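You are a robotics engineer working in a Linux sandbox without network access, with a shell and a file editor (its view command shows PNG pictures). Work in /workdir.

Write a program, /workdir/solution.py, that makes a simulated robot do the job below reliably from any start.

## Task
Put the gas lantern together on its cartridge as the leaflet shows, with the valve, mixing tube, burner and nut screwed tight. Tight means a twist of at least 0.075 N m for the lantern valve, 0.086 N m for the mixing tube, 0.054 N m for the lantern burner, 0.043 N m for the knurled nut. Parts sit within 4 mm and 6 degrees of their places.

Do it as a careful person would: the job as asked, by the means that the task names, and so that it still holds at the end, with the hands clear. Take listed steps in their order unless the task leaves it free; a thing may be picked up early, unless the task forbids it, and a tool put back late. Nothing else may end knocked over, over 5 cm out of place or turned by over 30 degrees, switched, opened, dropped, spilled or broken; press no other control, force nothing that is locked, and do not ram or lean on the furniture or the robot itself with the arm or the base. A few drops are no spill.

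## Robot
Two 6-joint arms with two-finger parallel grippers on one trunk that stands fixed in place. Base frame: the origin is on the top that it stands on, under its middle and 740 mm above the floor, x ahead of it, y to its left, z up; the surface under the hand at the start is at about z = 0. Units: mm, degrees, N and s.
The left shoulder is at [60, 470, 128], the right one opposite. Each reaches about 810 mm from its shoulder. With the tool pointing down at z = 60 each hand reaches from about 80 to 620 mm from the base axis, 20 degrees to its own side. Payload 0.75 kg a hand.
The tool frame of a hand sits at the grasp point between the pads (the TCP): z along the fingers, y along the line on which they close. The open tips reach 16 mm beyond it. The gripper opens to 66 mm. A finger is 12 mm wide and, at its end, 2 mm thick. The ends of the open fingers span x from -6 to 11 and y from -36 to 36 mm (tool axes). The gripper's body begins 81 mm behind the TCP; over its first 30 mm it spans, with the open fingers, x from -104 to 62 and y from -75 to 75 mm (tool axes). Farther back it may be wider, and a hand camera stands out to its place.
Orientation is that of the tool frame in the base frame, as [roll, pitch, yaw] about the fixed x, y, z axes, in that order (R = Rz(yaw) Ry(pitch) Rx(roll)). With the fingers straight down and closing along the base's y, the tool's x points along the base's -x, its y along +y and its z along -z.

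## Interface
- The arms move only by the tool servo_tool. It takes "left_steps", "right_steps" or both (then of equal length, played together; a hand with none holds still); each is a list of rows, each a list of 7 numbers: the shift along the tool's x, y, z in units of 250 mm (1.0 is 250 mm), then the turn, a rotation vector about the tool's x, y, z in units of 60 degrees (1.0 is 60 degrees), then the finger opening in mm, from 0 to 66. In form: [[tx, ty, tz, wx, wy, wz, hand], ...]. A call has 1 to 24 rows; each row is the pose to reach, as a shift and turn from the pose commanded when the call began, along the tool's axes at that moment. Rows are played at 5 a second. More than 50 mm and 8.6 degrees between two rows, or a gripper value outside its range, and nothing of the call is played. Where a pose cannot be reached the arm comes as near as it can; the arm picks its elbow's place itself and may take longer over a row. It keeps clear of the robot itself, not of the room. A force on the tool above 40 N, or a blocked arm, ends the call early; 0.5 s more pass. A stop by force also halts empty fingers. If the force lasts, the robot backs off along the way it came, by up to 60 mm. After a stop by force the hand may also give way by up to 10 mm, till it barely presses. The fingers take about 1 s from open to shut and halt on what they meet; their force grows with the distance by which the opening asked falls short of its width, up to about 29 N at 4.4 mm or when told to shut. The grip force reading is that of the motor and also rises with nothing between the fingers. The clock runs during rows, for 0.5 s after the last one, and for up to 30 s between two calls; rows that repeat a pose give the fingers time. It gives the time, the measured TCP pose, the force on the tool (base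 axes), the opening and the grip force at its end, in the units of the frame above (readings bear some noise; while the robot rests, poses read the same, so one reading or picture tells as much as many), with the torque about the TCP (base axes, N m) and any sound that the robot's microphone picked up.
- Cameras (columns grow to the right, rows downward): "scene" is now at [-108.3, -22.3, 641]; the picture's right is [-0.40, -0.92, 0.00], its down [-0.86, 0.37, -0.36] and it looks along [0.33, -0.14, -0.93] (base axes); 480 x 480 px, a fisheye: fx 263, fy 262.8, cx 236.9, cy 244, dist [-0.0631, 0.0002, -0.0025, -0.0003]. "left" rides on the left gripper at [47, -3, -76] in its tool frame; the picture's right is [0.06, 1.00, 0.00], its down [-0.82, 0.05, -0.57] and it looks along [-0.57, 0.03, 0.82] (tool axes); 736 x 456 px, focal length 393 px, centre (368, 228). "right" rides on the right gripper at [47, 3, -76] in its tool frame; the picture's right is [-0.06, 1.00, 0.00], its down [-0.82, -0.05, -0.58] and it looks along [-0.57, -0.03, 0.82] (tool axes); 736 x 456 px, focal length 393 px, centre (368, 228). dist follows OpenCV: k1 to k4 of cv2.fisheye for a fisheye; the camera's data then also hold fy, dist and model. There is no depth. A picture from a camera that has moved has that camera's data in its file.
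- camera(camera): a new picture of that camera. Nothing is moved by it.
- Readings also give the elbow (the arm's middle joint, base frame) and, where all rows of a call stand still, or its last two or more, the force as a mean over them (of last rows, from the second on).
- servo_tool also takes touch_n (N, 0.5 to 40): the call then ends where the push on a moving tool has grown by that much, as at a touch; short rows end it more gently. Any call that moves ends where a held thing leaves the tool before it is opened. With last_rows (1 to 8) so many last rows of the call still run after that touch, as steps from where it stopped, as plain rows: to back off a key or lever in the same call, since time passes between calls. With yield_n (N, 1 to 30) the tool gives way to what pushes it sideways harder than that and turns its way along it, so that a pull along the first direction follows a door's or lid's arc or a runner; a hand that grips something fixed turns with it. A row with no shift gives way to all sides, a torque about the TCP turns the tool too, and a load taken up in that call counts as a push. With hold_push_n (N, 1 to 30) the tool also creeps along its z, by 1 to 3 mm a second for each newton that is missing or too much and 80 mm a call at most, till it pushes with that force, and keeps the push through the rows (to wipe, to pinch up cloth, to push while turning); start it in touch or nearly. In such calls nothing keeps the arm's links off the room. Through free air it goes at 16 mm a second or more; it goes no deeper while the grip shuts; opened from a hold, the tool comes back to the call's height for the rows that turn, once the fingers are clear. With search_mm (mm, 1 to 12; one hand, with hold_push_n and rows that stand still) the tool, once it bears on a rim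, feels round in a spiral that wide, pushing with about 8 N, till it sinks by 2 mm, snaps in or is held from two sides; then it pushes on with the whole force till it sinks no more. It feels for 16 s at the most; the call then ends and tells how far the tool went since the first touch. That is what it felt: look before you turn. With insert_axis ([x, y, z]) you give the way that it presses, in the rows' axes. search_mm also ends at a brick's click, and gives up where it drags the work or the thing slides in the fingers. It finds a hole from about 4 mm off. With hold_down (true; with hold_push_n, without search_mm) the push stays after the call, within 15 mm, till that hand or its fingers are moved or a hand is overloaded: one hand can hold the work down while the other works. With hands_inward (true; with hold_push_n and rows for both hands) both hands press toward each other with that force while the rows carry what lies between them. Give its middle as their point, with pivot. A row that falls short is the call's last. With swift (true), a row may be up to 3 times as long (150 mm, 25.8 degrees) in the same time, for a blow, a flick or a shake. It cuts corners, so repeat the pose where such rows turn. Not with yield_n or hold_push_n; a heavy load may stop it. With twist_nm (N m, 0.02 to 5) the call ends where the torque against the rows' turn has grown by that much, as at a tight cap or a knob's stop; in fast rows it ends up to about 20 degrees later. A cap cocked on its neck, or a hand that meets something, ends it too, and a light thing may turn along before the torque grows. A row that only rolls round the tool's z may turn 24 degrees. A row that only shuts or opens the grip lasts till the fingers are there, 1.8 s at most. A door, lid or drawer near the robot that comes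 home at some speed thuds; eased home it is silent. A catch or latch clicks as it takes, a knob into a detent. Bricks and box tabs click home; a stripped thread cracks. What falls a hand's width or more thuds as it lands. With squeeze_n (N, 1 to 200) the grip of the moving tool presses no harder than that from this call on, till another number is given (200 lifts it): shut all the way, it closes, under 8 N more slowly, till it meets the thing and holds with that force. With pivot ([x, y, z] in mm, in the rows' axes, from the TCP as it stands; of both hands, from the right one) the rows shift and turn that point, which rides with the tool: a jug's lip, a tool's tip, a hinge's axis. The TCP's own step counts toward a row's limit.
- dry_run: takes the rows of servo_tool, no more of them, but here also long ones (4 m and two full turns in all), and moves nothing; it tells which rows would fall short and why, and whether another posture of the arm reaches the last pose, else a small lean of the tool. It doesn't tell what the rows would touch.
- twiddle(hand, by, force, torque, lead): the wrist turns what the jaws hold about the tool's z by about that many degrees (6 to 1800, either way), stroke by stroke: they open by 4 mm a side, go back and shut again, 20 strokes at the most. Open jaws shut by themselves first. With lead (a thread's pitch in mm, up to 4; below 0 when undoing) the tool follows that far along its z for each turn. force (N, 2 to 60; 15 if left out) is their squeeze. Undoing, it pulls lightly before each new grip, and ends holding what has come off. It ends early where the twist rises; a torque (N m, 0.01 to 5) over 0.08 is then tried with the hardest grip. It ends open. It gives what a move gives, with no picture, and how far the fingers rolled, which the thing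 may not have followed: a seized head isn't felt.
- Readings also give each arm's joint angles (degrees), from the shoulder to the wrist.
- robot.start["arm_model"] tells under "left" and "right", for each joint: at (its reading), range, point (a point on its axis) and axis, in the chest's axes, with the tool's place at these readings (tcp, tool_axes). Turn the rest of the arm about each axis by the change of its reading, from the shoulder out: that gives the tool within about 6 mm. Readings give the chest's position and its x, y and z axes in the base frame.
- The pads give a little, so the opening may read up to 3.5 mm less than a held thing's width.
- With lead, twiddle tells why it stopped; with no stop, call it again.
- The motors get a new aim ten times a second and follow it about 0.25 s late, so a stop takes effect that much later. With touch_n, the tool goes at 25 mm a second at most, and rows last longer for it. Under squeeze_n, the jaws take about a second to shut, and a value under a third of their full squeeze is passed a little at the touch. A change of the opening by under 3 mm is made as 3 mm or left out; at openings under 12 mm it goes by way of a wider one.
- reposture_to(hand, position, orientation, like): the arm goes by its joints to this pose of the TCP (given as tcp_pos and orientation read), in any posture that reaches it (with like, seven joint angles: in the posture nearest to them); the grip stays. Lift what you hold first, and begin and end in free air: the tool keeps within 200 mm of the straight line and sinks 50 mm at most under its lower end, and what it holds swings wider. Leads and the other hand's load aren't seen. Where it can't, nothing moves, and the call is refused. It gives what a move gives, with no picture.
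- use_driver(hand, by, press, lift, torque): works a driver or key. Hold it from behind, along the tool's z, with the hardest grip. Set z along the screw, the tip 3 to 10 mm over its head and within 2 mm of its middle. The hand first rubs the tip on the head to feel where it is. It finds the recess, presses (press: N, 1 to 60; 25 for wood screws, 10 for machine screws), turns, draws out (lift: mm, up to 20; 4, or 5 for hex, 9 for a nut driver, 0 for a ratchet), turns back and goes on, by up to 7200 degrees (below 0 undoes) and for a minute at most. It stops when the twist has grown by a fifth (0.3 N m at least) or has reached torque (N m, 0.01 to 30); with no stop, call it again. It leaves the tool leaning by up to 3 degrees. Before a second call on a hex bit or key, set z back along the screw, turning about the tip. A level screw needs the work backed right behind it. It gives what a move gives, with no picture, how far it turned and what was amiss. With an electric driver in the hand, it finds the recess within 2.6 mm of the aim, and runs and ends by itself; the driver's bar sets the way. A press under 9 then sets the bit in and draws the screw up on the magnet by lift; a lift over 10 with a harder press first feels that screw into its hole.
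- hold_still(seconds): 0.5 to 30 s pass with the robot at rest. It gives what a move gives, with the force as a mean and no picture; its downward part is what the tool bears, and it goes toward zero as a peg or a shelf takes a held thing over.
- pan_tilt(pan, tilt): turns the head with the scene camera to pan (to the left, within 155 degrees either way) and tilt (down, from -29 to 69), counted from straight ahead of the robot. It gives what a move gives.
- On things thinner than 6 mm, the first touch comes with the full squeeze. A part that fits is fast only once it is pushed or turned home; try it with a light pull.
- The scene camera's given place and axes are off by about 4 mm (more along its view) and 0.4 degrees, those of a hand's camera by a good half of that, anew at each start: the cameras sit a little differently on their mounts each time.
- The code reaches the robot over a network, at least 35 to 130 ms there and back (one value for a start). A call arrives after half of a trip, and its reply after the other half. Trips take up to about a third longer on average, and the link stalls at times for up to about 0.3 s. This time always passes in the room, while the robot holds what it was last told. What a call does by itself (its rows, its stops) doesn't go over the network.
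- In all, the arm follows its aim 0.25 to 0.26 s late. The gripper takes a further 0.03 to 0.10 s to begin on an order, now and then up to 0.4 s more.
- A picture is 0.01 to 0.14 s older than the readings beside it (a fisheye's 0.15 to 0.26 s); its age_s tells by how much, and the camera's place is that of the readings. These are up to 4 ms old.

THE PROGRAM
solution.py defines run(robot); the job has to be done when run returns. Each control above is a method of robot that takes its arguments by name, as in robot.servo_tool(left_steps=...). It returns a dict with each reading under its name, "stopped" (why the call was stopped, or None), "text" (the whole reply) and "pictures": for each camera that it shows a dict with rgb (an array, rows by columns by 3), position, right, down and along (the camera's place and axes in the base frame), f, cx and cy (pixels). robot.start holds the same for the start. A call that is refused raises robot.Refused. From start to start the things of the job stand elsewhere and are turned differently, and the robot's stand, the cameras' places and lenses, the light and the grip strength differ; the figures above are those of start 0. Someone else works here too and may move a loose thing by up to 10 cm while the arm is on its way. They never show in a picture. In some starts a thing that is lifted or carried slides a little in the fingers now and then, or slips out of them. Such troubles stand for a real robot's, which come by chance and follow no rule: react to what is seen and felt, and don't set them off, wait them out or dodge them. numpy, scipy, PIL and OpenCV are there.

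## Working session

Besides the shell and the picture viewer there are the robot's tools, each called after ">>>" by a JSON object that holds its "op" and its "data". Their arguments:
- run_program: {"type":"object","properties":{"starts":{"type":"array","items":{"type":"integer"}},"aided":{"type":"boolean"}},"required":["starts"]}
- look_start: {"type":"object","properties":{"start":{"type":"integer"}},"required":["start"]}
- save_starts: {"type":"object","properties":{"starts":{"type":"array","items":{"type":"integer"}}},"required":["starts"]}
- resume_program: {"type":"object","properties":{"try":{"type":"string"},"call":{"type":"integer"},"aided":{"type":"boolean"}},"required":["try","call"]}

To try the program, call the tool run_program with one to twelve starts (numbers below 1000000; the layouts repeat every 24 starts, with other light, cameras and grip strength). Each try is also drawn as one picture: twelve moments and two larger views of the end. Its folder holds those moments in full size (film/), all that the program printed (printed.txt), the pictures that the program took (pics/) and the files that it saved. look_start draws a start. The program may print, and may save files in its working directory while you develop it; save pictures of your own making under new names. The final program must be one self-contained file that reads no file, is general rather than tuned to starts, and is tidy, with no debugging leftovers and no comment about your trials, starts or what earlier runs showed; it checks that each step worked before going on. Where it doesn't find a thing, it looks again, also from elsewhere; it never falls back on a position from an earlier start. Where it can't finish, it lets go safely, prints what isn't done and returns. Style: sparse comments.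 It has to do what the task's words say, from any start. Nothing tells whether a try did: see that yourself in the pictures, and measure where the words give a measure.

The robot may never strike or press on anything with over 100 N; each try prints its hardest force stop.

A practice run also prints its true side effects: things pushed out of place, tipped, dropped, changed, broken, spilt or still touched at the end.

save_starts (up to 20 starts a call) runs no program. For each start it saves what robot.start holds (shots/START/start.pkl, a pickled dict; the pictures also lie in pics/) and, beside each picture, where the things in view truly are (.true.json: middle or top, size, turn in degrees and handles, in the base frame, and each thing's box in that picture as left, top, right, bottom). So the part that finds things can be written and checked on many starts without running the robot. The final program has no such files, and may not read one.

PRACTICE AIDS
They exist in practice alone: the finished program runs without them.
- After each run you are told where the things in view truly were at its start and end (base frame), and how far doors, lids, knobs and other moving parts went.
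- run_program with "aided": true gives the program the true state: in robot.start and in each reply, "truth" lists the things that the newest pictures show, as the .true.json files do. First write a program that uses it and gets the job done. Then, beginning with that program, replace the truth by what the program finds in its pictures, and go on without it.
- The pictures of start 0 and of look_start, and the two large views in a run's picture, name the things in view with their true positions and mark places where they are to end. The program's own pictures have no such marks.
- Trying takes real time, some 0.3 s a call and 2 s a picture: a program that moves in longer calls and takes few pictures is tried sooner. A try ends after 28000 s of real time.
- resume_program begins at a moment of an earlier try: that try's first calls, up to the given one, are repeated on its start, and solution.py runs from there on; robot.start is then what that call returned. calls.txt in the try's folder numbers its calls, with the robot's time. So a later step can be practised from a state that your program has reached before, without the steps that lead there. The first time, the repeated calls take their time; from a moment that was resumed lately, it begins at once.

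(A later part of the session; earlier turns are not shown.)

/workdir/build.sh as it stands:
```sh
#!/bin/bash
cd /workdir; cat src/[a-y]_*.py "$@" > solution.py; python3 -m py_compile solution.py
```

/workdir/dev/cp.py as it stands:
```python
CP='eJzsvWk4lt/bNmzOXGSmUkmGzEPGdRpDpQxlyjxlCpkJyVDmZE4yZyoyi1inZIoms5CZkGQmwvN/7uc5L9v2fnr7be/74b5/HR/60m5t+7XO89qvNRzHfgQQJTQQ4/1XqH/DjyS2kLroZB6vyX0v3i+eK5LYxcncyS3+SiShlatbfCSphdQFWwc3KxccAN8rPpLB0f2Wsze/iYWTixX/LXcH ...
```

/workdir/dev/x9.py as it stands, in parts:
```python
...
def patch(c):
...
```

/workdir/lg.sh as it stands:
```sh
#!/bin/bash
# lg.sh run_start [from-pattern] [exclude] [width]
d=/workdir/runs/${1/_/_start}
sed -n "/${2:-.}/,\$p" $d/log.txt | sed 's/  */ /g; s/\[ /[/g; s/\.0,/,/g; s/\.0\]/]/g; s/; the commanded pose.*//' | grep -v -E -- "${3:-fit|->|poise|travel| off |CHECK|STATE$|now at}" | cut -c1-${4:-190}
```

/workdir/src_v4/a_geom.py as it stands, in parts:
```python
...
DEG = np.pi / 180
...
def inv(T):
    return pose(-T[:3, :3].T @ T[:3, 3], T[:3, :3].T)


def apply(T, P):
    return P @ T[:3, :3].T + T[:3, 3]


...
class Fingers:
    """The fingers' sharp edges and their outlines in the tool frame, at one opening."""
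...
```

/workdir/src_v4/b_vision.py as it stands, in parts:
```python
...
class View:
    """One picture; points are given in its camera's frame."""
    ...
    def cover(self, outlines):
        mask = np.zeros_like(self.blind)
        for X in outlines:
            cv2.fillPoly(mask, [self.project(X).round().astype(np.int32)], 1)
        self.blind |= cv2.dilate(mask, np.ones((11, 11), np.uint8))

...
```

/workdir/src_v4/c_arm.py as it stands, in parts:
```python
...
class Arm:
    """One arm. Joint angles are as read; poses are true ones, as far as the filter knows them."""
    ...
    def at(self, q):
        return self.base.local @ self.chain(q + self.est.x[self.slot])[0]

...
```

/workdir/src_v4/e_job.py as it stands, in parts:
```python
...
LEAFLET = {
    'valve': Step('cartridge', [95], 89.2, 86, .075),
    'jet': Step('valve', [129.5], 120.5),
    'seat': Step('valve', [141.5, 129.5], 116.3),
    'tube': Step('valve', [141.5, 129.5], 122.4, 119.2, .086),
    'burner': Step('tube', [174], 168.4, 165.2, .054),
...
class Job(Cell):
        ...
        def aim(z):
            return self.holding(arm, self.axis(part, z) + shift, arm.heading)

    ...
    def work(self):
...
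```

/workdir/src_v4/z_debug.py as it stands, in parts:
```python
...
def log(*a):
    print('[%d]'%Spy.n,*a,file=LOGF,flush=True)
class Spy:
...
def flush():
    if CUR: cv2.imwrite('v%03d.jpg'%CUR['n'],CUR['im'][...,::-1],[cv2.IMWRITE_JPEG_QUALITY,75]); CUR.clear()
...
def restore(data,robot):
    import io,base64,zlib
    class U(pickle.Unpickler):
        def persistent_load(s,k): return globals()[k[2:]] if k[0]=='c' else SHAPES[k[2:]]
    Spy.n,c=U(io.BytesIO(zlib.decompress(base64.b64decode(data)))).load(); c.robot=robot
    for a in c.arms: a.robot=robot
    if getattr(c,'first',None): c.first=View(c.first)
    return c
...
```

>>> {"op": "run_program", "data": {"starts": [11,13,14,15,16,17,18,19], "aided": true}}

```text
start 11: the program ran to its end; ended at 1437 s after 676 calls; force stops 0; side effects: none; picture: runs/031_start11/film.png
truly, at the start (base frame, mm): globe seat middle [92.0, 274.0, 8.0], turned -82.0 degrees; mesh mantle middle [180.0, 257.0, 15.0], turned -84.0 degrees; wire guard middle [253.0, -174.0, 36.0], turned -113.0 degrees; glass globe middle [233.0, -283.0, 50.0], turned -125.0 degrees; heat shield middle [142.0, -128.0, 7.0], turned -78.0 degrees; lantern hood middle [51.0, -299.0, 13.0], turned -107.0 degrees; lantern valve middle [41.0, 183.0, 22.0], turned -74.0 degrees; mixing tube middle [365.0, 68.0, 28.0], turned -62.0 degrees; lantern burner middle [201.0, 328.0, 47.0], turned -75.0 degrees; knurled nut middle [14.0, -129.0, 10.0], turned -113.0 degrees; gas cartridge middle [178.0, 0.0, 48.0], turned -90.0 degrees; lantern leaflet middle [457.0, -321.0, 133.0], turned -96.0 degrees; jet holder middle [201.0, 193.0, 6.0], turned -111.0 degrees
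truly, at the end (base frame, mm): globe seat middle [172.0, 0.0, 124.0], turned -30.0 degrees; wire guard middle [172.0, -1.0, 155.0], turned -111.0 degrees; glass globe middle [171.0, 0.0, 169.0], turned -98.0 degrees; lantern hood middle [171.0, 0.0, 237.0], turned 160.0 degrees; mixing tube middle [172.0, 0.0, 147.0], turned -102.0 degrees; knurled nut middle [172.0, 0.0, 259.0], turned -139.0 degrees; lantern leaflet middle [457.0, -321.0, 133.0], turned -96.0 degrees; jet holder middle [202.0, 193.0, 6.0], turned -111.0 degrees
valve: it is not where it was
The lantern is put together.

start 13: the program ran to its end; ended at 1538 s after 766 calls; force stops 0; side effects: none; picture: runs/031_start13/film.png
truly, at the start (base frame, mm): globe seat middle [82.0, 278.0, 8.0], turned -113.0 degrees; mesh mantle middle [202.0, 260.0, 15.0], turned -98.0 degrees; wire guard middle [277.0, -134.0, 36.0], turned -80.0 degrees; glass globe middle [286.0, -294.0, 50.0], turned -103.0 degrees; heat shield middle [137.0, -148.0, 7.0], turned -112.0 degrees; lantern hood middle [102.0, -282.0, 13.0], turned -87.0 degrees; lantern valve middle [56.0, 144.0, 22.0], turned -94.0 degrees; mixing tube middle [293.0, 97.0, 28.0], turned -65.0 degrees; lantern burner middle [334.0, 169.0, 47.0], turned -58.0 degrees; knurled nut middle [42.0, -105.0, 10.0], turned -115.0 degrees; lantern leaflet middle [480.0, -242.0, 133.0], turned -82.0 degrees; gas cartridge middle [178.0, 0.0, 48.0], turned -90.0 degrees; jet holder middle [230.0, 160.0, 6.0], turned -106.0 degrees
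truly, at the end (base frame, mm): globe seat middle [170.0, 0.0, 124.0], turned -78.0 degrees; wire guard middle [170.0, -1.0, 155.0], turned -73.0 degrees; glass globe middle [171.0, 0.0, 169.0], turned -66.0 degrees; lantern hood middle [170.0, 0.0, 237.0], turned -160.0 degrees; mixing tube middle [169.0, 0.0, 147.0], turned -103.0 degrees; knurled nut middle [169.0, 0.0, 261.0], turned -160.0 degrees; lantern leaflet middle [480.0, -242.0, 133.0], turned -82.0 degrees; jet holder middle [229.0, 161.0, 6.0], turned -106.0 degrees
The lantern is put together.

start 14: the program ran to its end; ended at 1557 s after 758 calls; force stops 0; side effects: none; picture: runs/031_start14/film.png
truly, at the start (base frame, mm): globe seat middle [55.0, 310.0, 8.0], turned -103.0 degrees; mesh mantle middle [124.0, 187.0, 15.0], turned -69.0 degrees; wire guard middle [268.0, -148.0, 36.0], turned -93.0 degrees; glass globe middle [262.0, -295.0, 50.0], turned -70.0 degrees; heat shield middle [150.0, -218.0, 7.0], turned -84.0 degrees; lantern hood middle [30.0, -283.0, 13.0], turned -65.0 degrees; lantern valve middle [64.0, 96.0, 22.0], turned -58.0 degrees; mixing tube middle [184.0, 232.0, 28.0], turned -100.0 degrees; lantern burner middle [400.0, 136.0, 47.0], turned -107.0 degrees; knurled nut middle [40.0, -143.0, 10.0], turned -86.0 degrees; jet holder middle [215.0, 132.0, 6.0], turned -57.0 degrees; gas cartridge middle [178.0, 0.0, 48.0], turned -90.0 degrees; lantern leaflet middle [462.0, -217.0, 133.0], turned -97.0 degrees
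truly, at the end (base frame, mm): globe seat middle [171.0, 1.0, 124.0], turned -21.0 degrees; mesh mantle middle [171.0, 1.0, 199.0], turned -73.0 degrees; wire guard middle [170.0, 0.0, 155.0], turned -75.0 degrees; glass globe middle [171.0, 1.0, 169.0], turned -35.0 degrees; lantern hood middle [171.0, 0.0, 237.0], turned -88.0 degrees; mixing tube middle [171.0, 0.0, 147.0], turned -143.0 degrees; lantern burner middle [171.0, 0.0, 212.0], turned -146.0 degrees; knurled nut middle [171.0, 0.0, 259.0], turned -134.0 degrees; lantern leaflet middle [462.0, -217.0, 133.0], turned -97.0 degrees; jet holder middle [215.0, 132.0, 6.0], turned -57.0 degrees
nut: it is not where it was
The lantern is put together.

start 15: the program ran to its end; ended at 1546 s after 713 calls; force stops 0; side effects: none; picture: runs/031_start15/film.png
truly, at the start (base frame, mm): globe seat middle [16.0, 174.0, 8.0], turned -92.0 degrees; mesh mantle middle [278.0, 282.0, 15.0], turned -77.0 degrees; wire guard middle [265.0, -148.0, 36.0], turned -94.0 degrees; glass globe middle [247.0, -299.0, 50.0], turned -87.0 degrees; heat shield middle [167.0, -145.0, 7.0], turned -81.0 degrees; lantern hood middle [68.0, -281.0, 13.0], turned -77.0 degrees; lantern valve middle [30.0, 84.0, 22.0], turned -84.0 degrees; mixing tube middle [379.0, 48.0, 28.0], turned -58.0 degrees; lantern burner middle [229.0, 271.0, 47.0], turned -109.0 degrees; knurled nut middle [75.0, -56.0, 10.0], turned -109.0 degrees; lantern leaflet middle [477.0, -209.0, 133.0], turned -99.0 degrees; gas cartridge middle [178.0, 0.0, 48.0], turned -90.0 degrees; jet holder middle [250.0, 120.0, 6.0], turned -94.0 degrees
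truly, at the end (base frame, mm): globe seat middle [179.0, 12.0, 124.0], turned -74.0 degrees; wire guard middle [180.0, 14.0, 155.0], turned -91.0 degrees; glass globe middle [180.0, 13.0, 169.0], turned -52.0 degrees; lantern hood middle [179.0, 13.0, 237.0], turned -89.0 degrees; knurled nut middle [179.0, 12.0, 259.0], turned -138.0 degrees; lantern leaflet middle [477.0, -209.0, 133.0], turned -99.0 degrees; jet holder middle [250.0, 120.0, 6.0], turned -94.0 degrees
The lantern is put together.

start 16: the program ran to its end; ended at 1564 s after 735 calls; force stops 0; side effects: none; picture: runs/031_start16/film.png
truly, at the start (base frame, mm): globe seat middle [42.0, 296.0, 8.0], turned -79.0 degrees; mesh mantle middle [142.0, 194.0, 15.0], turned -94.0 degrees; wire guard middle [244.0, -143.0, 36.0], turned -111.0 degrees; glass globe middle [288.0, -281.0, 50.0], turned -80.0 degrees; heat shield middle [133.0, -195.0, 7.0], turned -79.0 degrees; lantern hood middle [155.0, -332.0, 13.0], turned -79.0 degrees; lantern valve middle [42.0, 183.0, 22.0], turned -71.0 degrees; mixing tube middle [243.0, 196.0, 28.0], turned -52.0 degrees; lantern burner middle [379.0, 181.0, 47.0], turned -72.0 degrees; knurled nut middle [54.0, -151.0, 10.0], turned -77.0 degrees; gas cartridge middle [178.0, 0.0, 48.0], turned -90.0 degrees; jet holder middle [219.0, 112.0, 6.0], turned -72.0 degrees; lantern leaflet middle [489.0, -280.0, 133.0], turned -92.0 degrees
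truly, at the end (base frame, mm): globe seat middle [170.0, -1.0, 124.0], turned -67.0 degrees; mesh mantle middle [170.0, -1.0, 199.0], turned -91.0 degrees; wire guard middle [171.0, -2.0, 155.0], turned -92.0 degrees; glass globe middle [170.0, 0.0, 169.0], turned -43.0 degrees; heat shield middle [82.0, 57.0, 7.0], turned 97.0 degrees; lantern hood middle [155.0, -332.0, 13.0], turned -79.0 degrees; lantern valve middle [163.0, -7.0, 108.0], turned -52.0 degrees; mixing tube middle [170.0, -1.0, 147.0], turned -115.0 degrees; lantern burner middle [170.0, -1.0, 212.0], turned -105.0 degrees; knurled nut middle [54.0, -151.0, 10.0], turned -77.0 degrees; lantern leaflet middle [489.0, -280.0, 133.0], turned -92.0 degrees; jet holder middle [219.0, 112.0, 6.0], turned -72.0 degrees
tube: stopped in row 9 (left hand): the held thing left the tool; the commanded pose is now the measured one
shield: stopped in row 21 (right hand): the held thing left the tool; the commanded pose is now the measured one
shield: it was not found
shield: it was not found
shield: it was not found
shield: it was not found
shield: it was not found
shield: it was not found
shield: it was not found
shield: it was not found
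shield: it was not found
Not done: shield, hood, nut

start 17: the program ran to its end; ended at 1558 s after 722 calls; force stops 0; side effects: none; picture: runs/031_start17/film.png
truly, at the start (base frame, mm): globe seat middle [49.0, 281.0, 8.0], turned -78.0 degrees; mesh mantle middle [291.0, 252.0, 15.0], turned -70.0 degrees; wire guard middle [231.0, -159.0, 36.0], turned -91.0 degrees; glass globe middle [303.0, -271.0, 50.0], turned -100.0 degrees; heat shield middle [71.0, -179.0, 7.0], turned -86.0 degrees; lantern hood middle [133.0, -304.0, 13.0], turned -79.0 degrees; lantern valve middle [24.0, 95.0, 22.0], turned -97.0 degrees; mixing tube middle [282.0, 70.0, 28.0], turned -126.0 degrees; lantern burner middle [218.0, 270.0, 47.0], turned -81.0 degrees; knurled nut middle [71.0, -94.0, 10.0], turned -117.0 degrees; lantern leaflet middle [490.0, -314.0, 133.0], turned -87.0 degrees; gas cartridge middle [178.0, 0.0, 48.0], turned -90.0 degrees; jet holder middle [152.0, 134.0, 6.0], turned -90.0 degrees
truly, at the end (base frame, mm): globe seat middle [168.0, 2.0, 124.0], turned 145.0 degrees; wire guard middle [169.0, 1.0, 155.0], turned -71.0 degrees; glass globe middle [168.0, 2.0, 169.0], turned -62.0 degrees; lantern hood middle [167.0, 2.0, 237.0], turned -68.0 degrees; knurled nut middle [168.0, 2.0, 259.0], turned -146.0 degrees; lantern leaflet middle [490.0, -314.0, 133.0], turned -87.0 degrees; jet holder middle [152.0, 135.0, 6.0], turned -90.0 degrees
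nut: the fingers did not get hold of it
The lantern is put together.

start 18: the program ran to its end; ended at 1450 s after 683 calls; force stops 0; side effects: none; picture: runs/031_start18/film.png
truly, at the start (base frame, mm): globe seat middle [32.0, 288.0, 8.0], turned -77.0 degrees; mesh mantle middle [127.0, 224.0, 15.0], turned -57.0 degrees; wire guard middle [255.0, -147.0, 36.0], turned -109.0 degrees; glass globe middle [262.0, -278.0, 50.0], turned -75.0 degrees; heat shield middle [74.0, -152.0, 7.0], turned -81.0 degrees; lantern hood middle [145.0, -310.0, 13.0], turned -88.0 degrees; lantern valve middle [9.0, 171.0, 22.0], turned -78.0 degrees; mixing tube middle [284.0, 213.0, 28.0], turned -103.0 degrees; lantern burner middle [213.0, 226.0, 47.0], turned -108.0 degrees; knurled nut middle [2.0, -179.0, 10.0], turned -109.0 degrees; gas cartridge middle [178.0, 0.0, 48.0], turned -90.0 degrees; lantern leaflet middle [434.0, -311.0, 133.0], turned -86.0 degrees; jet holder middle [46.0, 87.0, 6.0], turned -91.0 degrees
truly, at the end (base frame, mm): globe seat middle [170.0, 1.0, 124.0], turned -67.0 degrees; wire guard middle [171.0, 2.0, 155.0], turned -73.0 degrees; glass globe middle [170.0, 2.0, 169.0], turned -42.0 degrees; lantern hood middle [170.0, 0.0, 237.0], turned -75.0 degrees; knurled nut middle [170.0, 1.0, 259.0], turned -155.0 degrees; lantern leaflet middle [434.0, -311.0, 133.0], turned -86.0 degrees
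The lantern is put together.

start 19: the program ran to its end; ended at 1402 s after 684 calls; force stops 0; side effects: none; picture: runs/031_start19/film.png
truly, at the start (base frame, mm): globe seat middle [28.0, 255.0, 8.0], turned -110.0 degrees; mesh mantle middle [183.0, 262.0, 15.0], turned -100.0 degrees; wire guard middle [265.0, -127.0, 36.0], turned -97.0 degrees; glass globe middle [230.0, -293.0, 50.0], turned -60.0 degrees; heat shield middle [128.0, -184.0, 7.0], turned -99.0 degrees; lantern hood middle [21.0, -301.0, 13.0], turned -72.0 degrees; lantern valve middle [-24.0, 129.0, 22.0], turned -96.0 degrees; mixing tube middle [250.0, 170.0, 28.0], turned -63.0 degrees; lantern burner middle [324.0, 242.0, 47.0], turned -78.0 degrees; knurled nut middle [56.0, -210.0, 10.0], turned -95.0 degrees; gas cartridge middle [178.0, 0.0, 48.0], turned -90.0 degrees; lantern leaflet middle [462.0, -353.0, 133.0], turned -96.0 degrees; jet holder middle [188.0, 166.0, 6.0], turned -83.0 degrees
truly, at the end (base frame, mm): globe seat middle [178.0, -2.0, 124.0], turned -101.0 degrees; mesh mantle middle [178.0, -1.0, 199.0], turned -125.0 degrees; wire guard middle [177.0, -2.0, 155.0], turned -75.0 degrees; glass globe middle [178.0, -1.0, 169.0], turned -31.0 degrees; heat shield middle [178.0, -1.0, 226.0], turned -116.0 degrees; lantern hood middle [178.0, -1.0, 237.0], turned -175.0 degrees; mixing tube middle [178.0, -1.0, 147.0], turned -172.0 degrees; lantern burner middle [178.0, -1.0, 212.0], turned -118.0 degrees; knurled nut middle [178.0, -1.0, 259.0], turned -133.0 degrees; lantern leaflet middle [462.0, -353.0, 133.0], turned -96.0 degrees; jet holder middle [187.0, 166.0, 6.0], turned -83.0 degrees
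The lantern is put together.
```

```bash
cd /workdir; ./lg.sh 031_13 "plan nut" "fit|->|poise|travel| off |CHECK|STATE$" | tail -50; echo; ./lg.sh 031_16 "plan shield" "fit|->|poise|travel| off |CHECK|STATE$" | head -30
```

```text
[631] plan nut 31.8 right [15. 63.12 77.23] 
[643] closed [1. 0.44 1.4 ] width 25.1
[646] held True [4.36 -0.02 21.72] [-15.13 0.2 ] width 25.1 T([41, -113] z[35, 56] y-115.0 t1 @646)
[646] vantage 0.97 [37.94 -73.71 0. ]
[648] vantage True True foot [38.43 -74.29 273.29] lag1 0.2 q6 -6.7 Mz -0.04 w 25.1 in [4.38 -0.04 21.71] [-15.21 0.32] T([208, -75] z[273, 293] y-100.0 t0 @648)
[655] gate foot [-0.11 0.46 256.03] lag1 0.0 q6 1.5 Mz -0.07 w 25.1
[657] rests foot [-0.47 0.32 255.97] lag1 0.2 q6 1.5 Mz 0.0 w 25.1
[671] closed [0.52 -1.45 -7.79] width 24.8
[673] stroke lag -0.40 foot [0.5 -2.25 257.11] lag1 0.1 q6 -149.6 Mz 0.05 w 24.8
[677] now at [0.06 -0.5 255.3 ] T([170, 0] z[255, 275] y109.0 t0 @677) T([178, -2] z[0, 95] y-108.0 t0 @677)
[690] closed [0.15 0.54 -1.64] width 24.8
[693] stroke lag -0.33 foot [0.31 -1.19 253.63] lag1 0.4 q6 -149.7 Mz 0.04 w 24.4
[697] now at [-0.07 -0.5 254.8 ] T([170, 0] z[254, 274] y149.0 t0 @697) T([178, -2] z[0, 95] y-108.0 t0 @697)
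[704] closed [0.22 1.64 -0.45] width 25.1
[707] stroke lag -0.33 foot [0.55 -1.67 253.73] lag1 -0.2 q6 -149.7 Mz 0.05 w 25.1
[711] now at [-0.08 -0.27 254.37] T([170, 0] z[253, 273] y-169.0 t0 @711) T([178, -2] z[0, 95] y-109.0 t0 @711)
[716] closed [0.08 0.46 1.9 ] width 24.8
[719] stroke lag -0.27 foot [-0. -1.22 252.73] lag1 0.2 q6 -149.7 Mz 0.0 w 24.8
[723] now at [-0.07 -0.22 253.69] T([170, 0] z[252, 272] y-126.0 t0 @723) T([178, -2] z[0, 95] y-109.0 t0 @723)
[733] closed [0.14 -0.99 -2.61] width 25.1
[736] stroke lag -0.18 foot [0.33 -1.22 252.56] lag1 -0.3 q6 -149.8 Mz 0.03 w 25.1
[740] now at [-0.37 -0.1 252.73] T([170, 0] z[251, 271] y-84.0 t0 @740) T([178, -2] z[0, 95] y-109.0 t0 @740)
[747] closed [-0.13 -0.78 -7.47] width 24.4
[749] REPLY servo_tool stopped in row 9 (left hand): the torque grew by the amount asked
[751] REPLY servo_tool stopped in row 4 (left hand): the torque grew by the amount asked
[758] twists True [54.79 51.92 74.9 ] lag -0.68 foot [-0.45 -3.35 252.94] lag1 1.2 q6 91.0 Mz 0.07 w 24.4
[762] inspect [-0.57 0.12 3.79] [-0.35 0.04] T([169, 0] z[251, 271] y-160.0 t0 @762) T([178, -3] z[0, 95] y-108.0 t0 @762)
[764] inspect [-0.27 0.22 2.59] [-0.26 0.17] T([169, 0] z[251, 271] y-160.0 t0 @764) T([178, -3] z[0, 95] y-108.0 t0 @764)
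[766] END [] cpu 86.130460703

[492] plan shield 40.6 right [15. 75.57 77.22] 
[504] closed [0.94 0.35 1.51] width 20.9
[507] held True [4.3 0.02 23.73] [-15.03 -0.1 ] width 20.9 T([131, -202] z[36, 50] y-79.0 t0 @507)
[507] vantage 0.99 [-57.43 2.79 0. ]
[508] REPLY servo_tool stopped in row 21 (right hand): the held thing left the tool
[508] TROUBLE shield stopped in row 21 (right hand): the held thing left the tool
[509] truth T([82, 57] z[-2, 18] y97.0 t176 @509) T([179, -1] z[0, 95] y-89.0 t0 @509)
[534] STATE shield MISSING T([82, 57] z[0, 14] y97.0 t180 @534)
[534] TROUBLE shield it was not found < assemble mount w [66, 66]
[535] truth T([82, 57] z[0, 14] y97.0 t180 @535) T([179, -1] z[0, 95] y-89.0 t0 @535)
[559] STATE shield MISSING T([82, 57] z[0, 14] y97.0 t180 @559)
[559] TROUBLE shield it was not found < assemble mount w [66, 66]
[560] truth T([82, 57] z[0, 14] y97.0 t180 @560) T([179, -1] z[0, 95] y-89.0 t0 @560)
[582] STATE shield MISSING T([82, 57] z[0, 14] y97.0 t180 @582)
[582] TROUBLE shield it was not found < assemble mount w [66, 66]
[583] truth T([82, 57] z[0, 14] y97.0 t180 @583) T([179, -1] z[0, 95] y-89.0 t0 @583)
[607] STATE shield MISSING T([82, 57] z[0, 14] y97.0 t180 @607)
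[607] TROUBLE shield it was not found < assemble mount w [66, 66]
[608] truth T([82, 57] z[0, 14] y97.0 t180 @608) T([179, -1] z[0, 95] y-89.0 t0 @608)
[635] STATE shield MISSING T([82, 57] z[0, 14] y97.0 t180 @635)
[635] TROUBLE shield it was not found < assemble mount w [66, 66]
[636] truth T([82, 57] z[0, 14] y97.0 t180 @636) T([179, -1] z[0, 95] y-89.0 t0 @636)
[659] STATE shield MISSING T([82, 57] z[0, 14] y97.0 t180 @659)
[659] TROUBLE shield it was not found < assemble mount w [66, 66]
[660] truth T([82, 57] z[0, 14] y97.0 t180 @660) T([179, -1] z[0, 95] y-89.0 t0 @660)
[684] STATE shield MISSING T([82, 57] z[0, 14] y97.0 t180 @684)
[684] TROUBLE shield it was not found < assemble mount w [66, 66]
[685] truth T([82, 57] z[0, 14] y97.0 t180 @685) T([179, -1] z[0, 95] y-89.0 t0 @685)
[707] STATE shield MISSING T([82, 57] z[0, 14] y97.0 t180 @707)
[707] TROUBLE shield it was not found < assemble mount w [66, 66]
```

```bash
cd /workdir; for f in runs/0[12]*/log.txt runs/031*/log.txt; do grep -H -A1 "TROUBLE.*left the tool" $f | sed 's/; the commanded.*//; s/runs.//; s/.log.txt//' | cut -c1-150; done | grep -v '^--' | tail -70; sed -n '/^\[740\]/,/^\[749\]/p' runs/031_start13/log.txt | cut -c1-200; sed -n 738,750p runs/031_start13/calls.txt | cut -c1-250
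```

```text
023_start2:[191] TROUBLE seat stopped in row 7 (left hand): the held thing left the tool
023_start2-[192]    truth T([109.0, 180.0] z[0.0, 15.0] y-35.0 t0 @192) T([183.0, 48.0] z[0.0, 95.0] y-96.0 t0 @192)
023_start21:[50] TROUBLE valve stopped in row 5 (left hand): the held thing left the tool
023_start21-[51]    truth T([56.0, 192.0] z[-6.0, 35.0] y-157.0 t90 @51) T([178.0, 0.0] z[0.0, 95.0] y-90.0 t0 @51)
024_start7:[181] TROUBLE globe stopped in row 5 (right hand): the held thing left the tool
024_start7-[184]    travel spare 5 via 0
027_start10:[558] TROUBLE nut stopped in row 6 (right hand): the held thing left the tool
027_start10-[559]    truth T([327.0, -7.0] z[0.0, 20.0] y44.0 t0 @559) T([122.0, -102.0] z[0.0, 95.0] y91.0 t0 @559)
029_start10:[223] TROUBLE seat stopped in row 5 (right hand): the held thing left the tool
029_start10-[224]    truth T([282.0, -345.0] z[0.0, 15.0] y125.0 t0 @224) T([122.0, -101.0] z[0.0, 95.0] y90.0 t0 @224)
029_start21:[74] TROUBLE valve stopped in row 5 (left hand): the held thing left the tool
029_start21-[75]    truth T([34.0, 214.0] z[-6.0, 35.0] y-167.0 t90 @75) T([178.0, 0.0] z[0.0, 95.0] y-90.0 t0 @75)
029_start9:[577] TROUBLE hood stopped in row 5 (right hand): the held thing left the tool
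029_start9-[578]    truth T([61.0, -306.0] z[0.0, 25.0] y-117.0 t0 @578) T([178.0, 1.0] z[0.0, 95.0] y-89.0 t0 @578)
031_start16:[195] TROUBLE tube stopped in row 9 (left hand): the held thing left the tool
031_start16-[196]    truth T([121.0, 121.0] z[-3.0, 31.0] y-72.0 t90 @196) T([178.0, 0.0] z[0.0, 95.0] y-90.0 t0 @196)
031_start16:[508] TROUBLE shield stopped in row 21 (right hand): the held thing left the tool
031_start16-[509]    truth T([82.0, 57.0] z[-2.0, 18.0] y97.0 t176 @509) T([179.0, -1.0] z[0.0, 95.0] y-89.0 t0 @509)
[740]    fit hood score 0.77 n 327 share 0.68 d 128 (0.2s)
[740]       -> hood True surprise 1.5 moved [ 0.76 -0.41  0.02] [-0.  0. -0.]
[740]    fit nut score 0.71 n 164 share 1.00 d 102 (0.1s)
[740]       -> nut True surprise 2.5 moved [-0.45 -0.13  0.18] [ 0.29  0.02 -0.03]
[740]    now at [ -0.37  -0.1  252.73] T([170.0, 0.0] z[251.0, 271.0] y-84.0 t0 @740) T([178.0, -2.0] z[0.0, 95.0] y-109.0 t0 @740)
[741]    poise [-0.98  0.68  0.8 ] [-0.01 -0.32  0.17 -0.2  -0.31 -0.08]
[742]    poise [ 0.38 -0.38 -0.39] [-0.01 -0.12 -0.08  0.11  0.16 -0.01]
[743]    poise [-0.29  1.31  4.01] [-0.   -0.11  0.83  0.01 -0.75  0.11]
[744]    poise [ 0.86 -1.   -5.  ] [ 0.07 -0.2  -1.04  0.01  0.78 -0.09]
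[747]    closed [-0.13 -0.78 -7.47] width 24.4
[749]    REPLY servo_tool stopped in row 9 (left hand): the torque grew by the amount asked; the commanded pose is n []
738 1487.5 s servo_tool
739 1491.5 s servo_tool
740 1491.5 s camera
741 1494.7 s servo_tool
742 1497.5 s servo_tool
743 1499.8 s servo_tool
744 1502.2 s servo_tool
745 1503.8 s servo_tool
746 1504.8 s servo_tool
747 1507.1 s servo_tool
748 1508.7 s servo_tool
749 1512.9 s servo_tool
750 1514.5 s servo_tool
```

View /workdir/runs/031_start16/film.png

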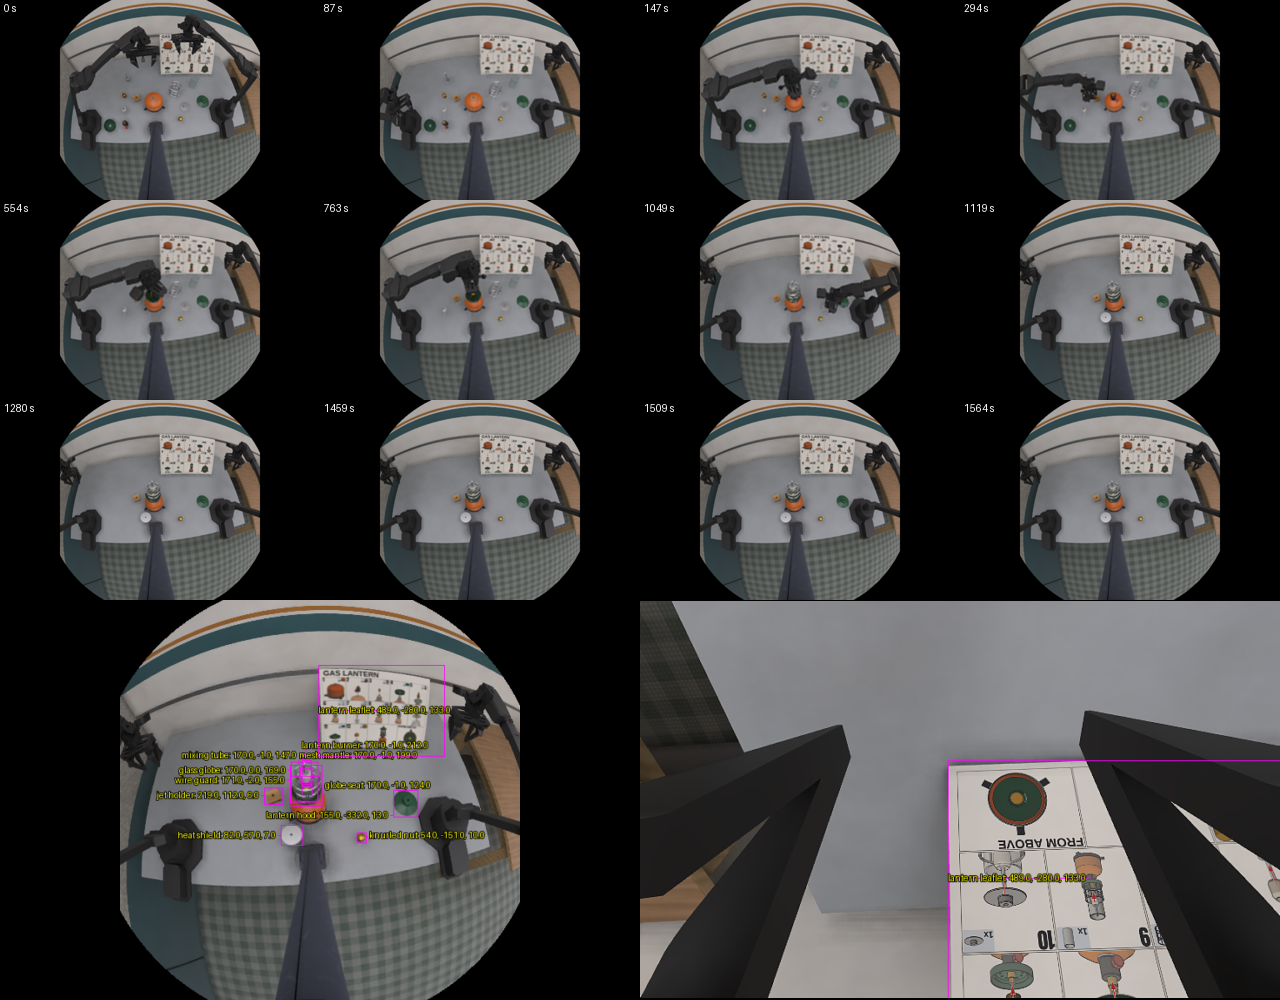

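```bash
cd /workdir; grep CHECKPOINT runs/031_start13/log.txt | tail -4; sed -n '/^\[657\]/,/^\[673\]/p' runs/031_start13/log.txt | grep -v -E 'fit|->' | cut -c1-200; cat dev/mk.py; grep -h "closed" runs/031_start*/log.txt | awk '{gsub(/[\[\]]/," "); z=$5; if (z>3.5||z<-3.5) print}' | head -40; grep -h "closed" runs/031_start*/log.txt | wc -l
```

```text
[612] CHECKPOINT hood_held
[631] CHECKPOINT hood
[646] CHECKPOINT nut_held
[764] CHECKPOINT nut
[657] rests foot [ -0.47   0.32 255.97] lag1 0.2 q6 1.5 Mz 0.0 w 25.1
[660]    travel spare -1 via 0
[661]    travel spare 12 via 0
[667]    poise [ 1.07 -0.44 -3.34] [ 0.1  -0.31 -0.7   0.03  0.48  0.3 ]
[668]    poise [0.31 0.37 0.02] [ 0.01 -0.06  0.    0.1  -0.08  0.11]
[671]    closed [ 0.52 -1.45 -7.79] width 24.8
[673] stroke lag -0.40 foot [  0.5   -2.25 257.11] lag1 0.1 q6 -149.6 Mz 0.05 w 24.8
import sys,zlib,base64
# usage: mk.py run_dir tag  -> dev/cp.py with CP data; prints call number
import pickletools,pickle,io
d=open('%s/cp_%s.pkl'%(sys.argv[1],sys.argv[2]),'rb').read()
open('dev/cp.py','w').write("CP=%r\n"%base64.b64encode(zlib.compress(d)).decode())
print([l for l in open(sys.argv[1]+'/log.txt') if 'CHECKPOINT '+sys.argv[2] in l])
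 671     closed   0.52 -1.45 -7.79  width 24.8
 747     closed  -0.13 -0.78 -7.47  width 24.4
 644     closed   0.61  2.65 -5.06  width 24.4
 683     closed  -0.17  1.37 -7.88  width 33.8
 573     closed   0.27  1.11 -4.27  width 24.5
219
```

```bash
cd /workdir; cat dev/ed.py; python3 dev/mk.py runs/031_start13 nut_held; cat > dev/x10.py <<'E'
_play=Arm.play
def play(self,steps,aim,**o):
    a0=self.aim.copy(); q0=self.q.copy(); r=_play(self,steps,aim,**o)
    log('     P',len(steps),'daim',(aim-a0)/DEG,'dq',(self.q-q0)/DEG,'lag',(self.aim-self.q)/DEG,'q',self.q/DEG,'z %.1f'%self.at(self.q)[2,3], 'w',self.width); return r
Arm.play=play
E
./build.sh src/z_debug.py dev/cp.py dev/x10.py dev/x6.py
```

```text
def edit(f,*pairs):
    f='/workdir/src/'+f; s=open(f).read()
    for a,b in pairs:
        assert s.count(a)==1,(f,a,s.count(a))
        s=s.replace(a,b)
    open(f,'w').write(s)
def between(f,a,b,new):
    f='/workdir/src/'+f; s=open(f).read(); i=s.index(a); j=s.index(b,i)
    open(f,'w').write(s[:i]+new+s[j:])
['[646] CHECKPOINT nut_held\n']
```

>>> {"op": "resume_program", "data": {"try": "031_start13", "call": 646, "aided": true}}

```text
start 13: the program crashed; ended at 1279 s after 0 calls; force stops 0; side effects: lan nut is still touched; picture: runs/032_start13/film.png
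truly, at the start (base frame, mm): globe seat middle [82.0, 278.0, 8.0], turned -113.0 degrees; mesh mantle middle [202.0, 260.0, 15.0], turned -98.0 degrees; wire guard middle [277.0, -134.0, 36.0], turned -80.0 degrees; glass globe middle [286.0, -294.0, 50.0], turned -103.0 degrees; heat shield middle [137.0, -148.0, 7.0], turned -112.0 degrees; lantern hood middle [102.0, -282.0, 13.0], turned -87.0 degrees; lantern valve middle [56.0, 144.0, 22.0], turned -94.0 degrees; mixing tube middle [293.0, 97.0, 28.0], turned -65.0 degrees; lantern burner middle [334.0, 169.0, 47.0], turned -58.0 degrees; knurled nut middle [42.0, -105.0, 10.0], turned -115.0 degrees; lantern leaflet middle [480.0, -242.0, 133.0], turned -82.0 degrees; gas cartridge middle [178.0, 0.0, 48.0], turned -90.0 degrees; jet holder middle [230.0, 160.0, 6.0], turned -106.0 degrees
truly, at the end (base frame, mm): globe seat middle [170.0, 0.0, 124.0], turned -78.0 degrees; wire guard middle [171.0, 0.0, 155.0], turned -73.0 degrees; glass globe middle [171.0, 0.0, 169.0], turned -66.0 degrees; lantern hood middle [170.0, -1.0, 237.0], turned -87.0 degrees; mixing tube middle [170.0, 0.0, 147.0], turned -103.0 degrees; lantern burner middle [170.0, 0.0, 212.0], turned -85.0 degrees; knurled nut middle [41.0, -113.0, 45.0], turned -115.0 degrees; gas cartridge middle [178.0, -2.0, 48.0], turned -108.0 degrees; jet holder middle [229.0, 161.0, 6.0], turned -106.0 degrees
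Traceback (most recent call last):
  File "solution.py", line 1795, in run
    c.work()
    ~~~~~~^^
  File "solution.py", line 1688, in work
    self.assemble(self.parts[name])
    ~~~~~~~~~~~~~^^^^^^^^^^^^^^^^^^
  File "solution.py", line 1667, in assemble
    self.mount(part)
    ~~~~~~~~~~^^^^^^
  File "solution.py", line 1631, in mount
    self.lower(arm, part)
    ~~~~~~~~~~^^^^^^^^^^^
  File "solution.py", line 1469, in lower
    self.travel(arm, self.vantage(arm, arm.within_reach(aim(self.top() + 14)), arm.heading))
                     ~~~~~~~~~~~~^^^^^^^^^^^^^^^^^^^^^^^^^^^^^^^^^^^^^^^^^^^^^^^^^^^^^^^^^^
  File "solution.py", line 1345, in vantage
    rating = min(sum(share for share, _ in self.marks(arm.view)), 1.3) - distance / 250 - nod / 80
                                           ~~~~~~~~~~^^^^^^^^^^
  File "solution.py", line 1328, in marks
    shares = [(self.in_sight(view, part), part) for part in self.stack()
               ~~~~~~~~~~~~~^^^^^^^^^^^^
  File "solution.py", line 924, in in_sight
    T = inv(view.arm.eye.T) @ (part.T if spot is None else pose(spot))
            ^^^^^^^^
AttributeError: 'NoneType' object has no attribute 'arm'
```

```bash
cd /workdir; cat > dev/x6.py <<'E'
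def run(robot):
    robot=Spy(robot)
    try:
        c=restore(CP,robot) if 'CP' in globals() else Job(robot)
        for a in c.arms:
            if a.held and a.view is None:
                a.view=View(robot.start['pictures'][a.side]); a.view.arm=a; a.view.cover([apply(inv(a.eye.local), o) for o in Fingers(a.width).outlines])
        if 'patch' in globals(): patch(c)
        c.work()
        robot.camera(camera='scene')
        log('END',[n for n in LEAFLET if not c.parts[n].done],'cpu',time.process_time())
    finally: flush()
E
./build.sh src/z_debug.py dev/cp.py dev/x10.py dev/x6.py
```

```text
(no output)
```

>>> {"op": "resume_program", "data": {"try": "031_start13", "call": 646, "aided": true}}

```text
start 13: the program ran to its end; ended at 1600 s after 146 calls; force stops 0; side effects: none; picture: runs/033_start13/film.png
truly, at the start (base frame, mm): globe seat middle [82.0, 278.0, 8.0], turned -113.0 degrees; mesh mantle middle [202.0, 260.0, 15.0], turned -98.0 degrees; wire guard middle [277.0, -134.0, 36.0], turned -80.0 degrees; glass globe middle [286.0, -294.0, 50.0], turned -103.0 degrees; heat shield middle [137.0, -148.0, 7.0], turned -112.0 degrees; lantern hood middle [102.0, -282.0, 13.0], turned -87.0 degrees; lantern valve middle [56.0, 144.0, 22.0], turned -94.0 degrees; mixing tube middle [293.0, 97.0, 28.0], turned -65.0 degrees; lantern burner middle [334.0, 169.0, 47.0], turned -58.0 degrees; knurled nut middle [42.0, -105.0, 10.0], turned -115.0 degrees; lantern leaflet middle [480.0, -242.0, 133.0], turned -82.0 degrees; gas cartridge middle [178.0, 0.0, 48.0], turned -90.0 degrees; jet holder middle [230.0, 160.0, 6.0], turned -106.0 degrees
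truly, at the end (base frame, mm): globe seat middle [172.0, 1.0, 124.0], turned -79.0 degrees; wire guard middle [172.0, 0.0, 155.0], turned -73.0 degrees; glass globe middle [172.0, 1.0, 169.0], turned -66.0 degrees; lantern hood middle [171.0, 0.0, 237.0], turned -88.0 degrees; knurled nut middle [171.0, 1.0, 259.0], turned -121.0 degrees; lantern leaflet middle [480.0, -242.0, 133.0], turned -82.0 degrees; jet holder middle [229.0, 161.0, 6.0], turned -106.0 degrees
The lantern is put together.
```

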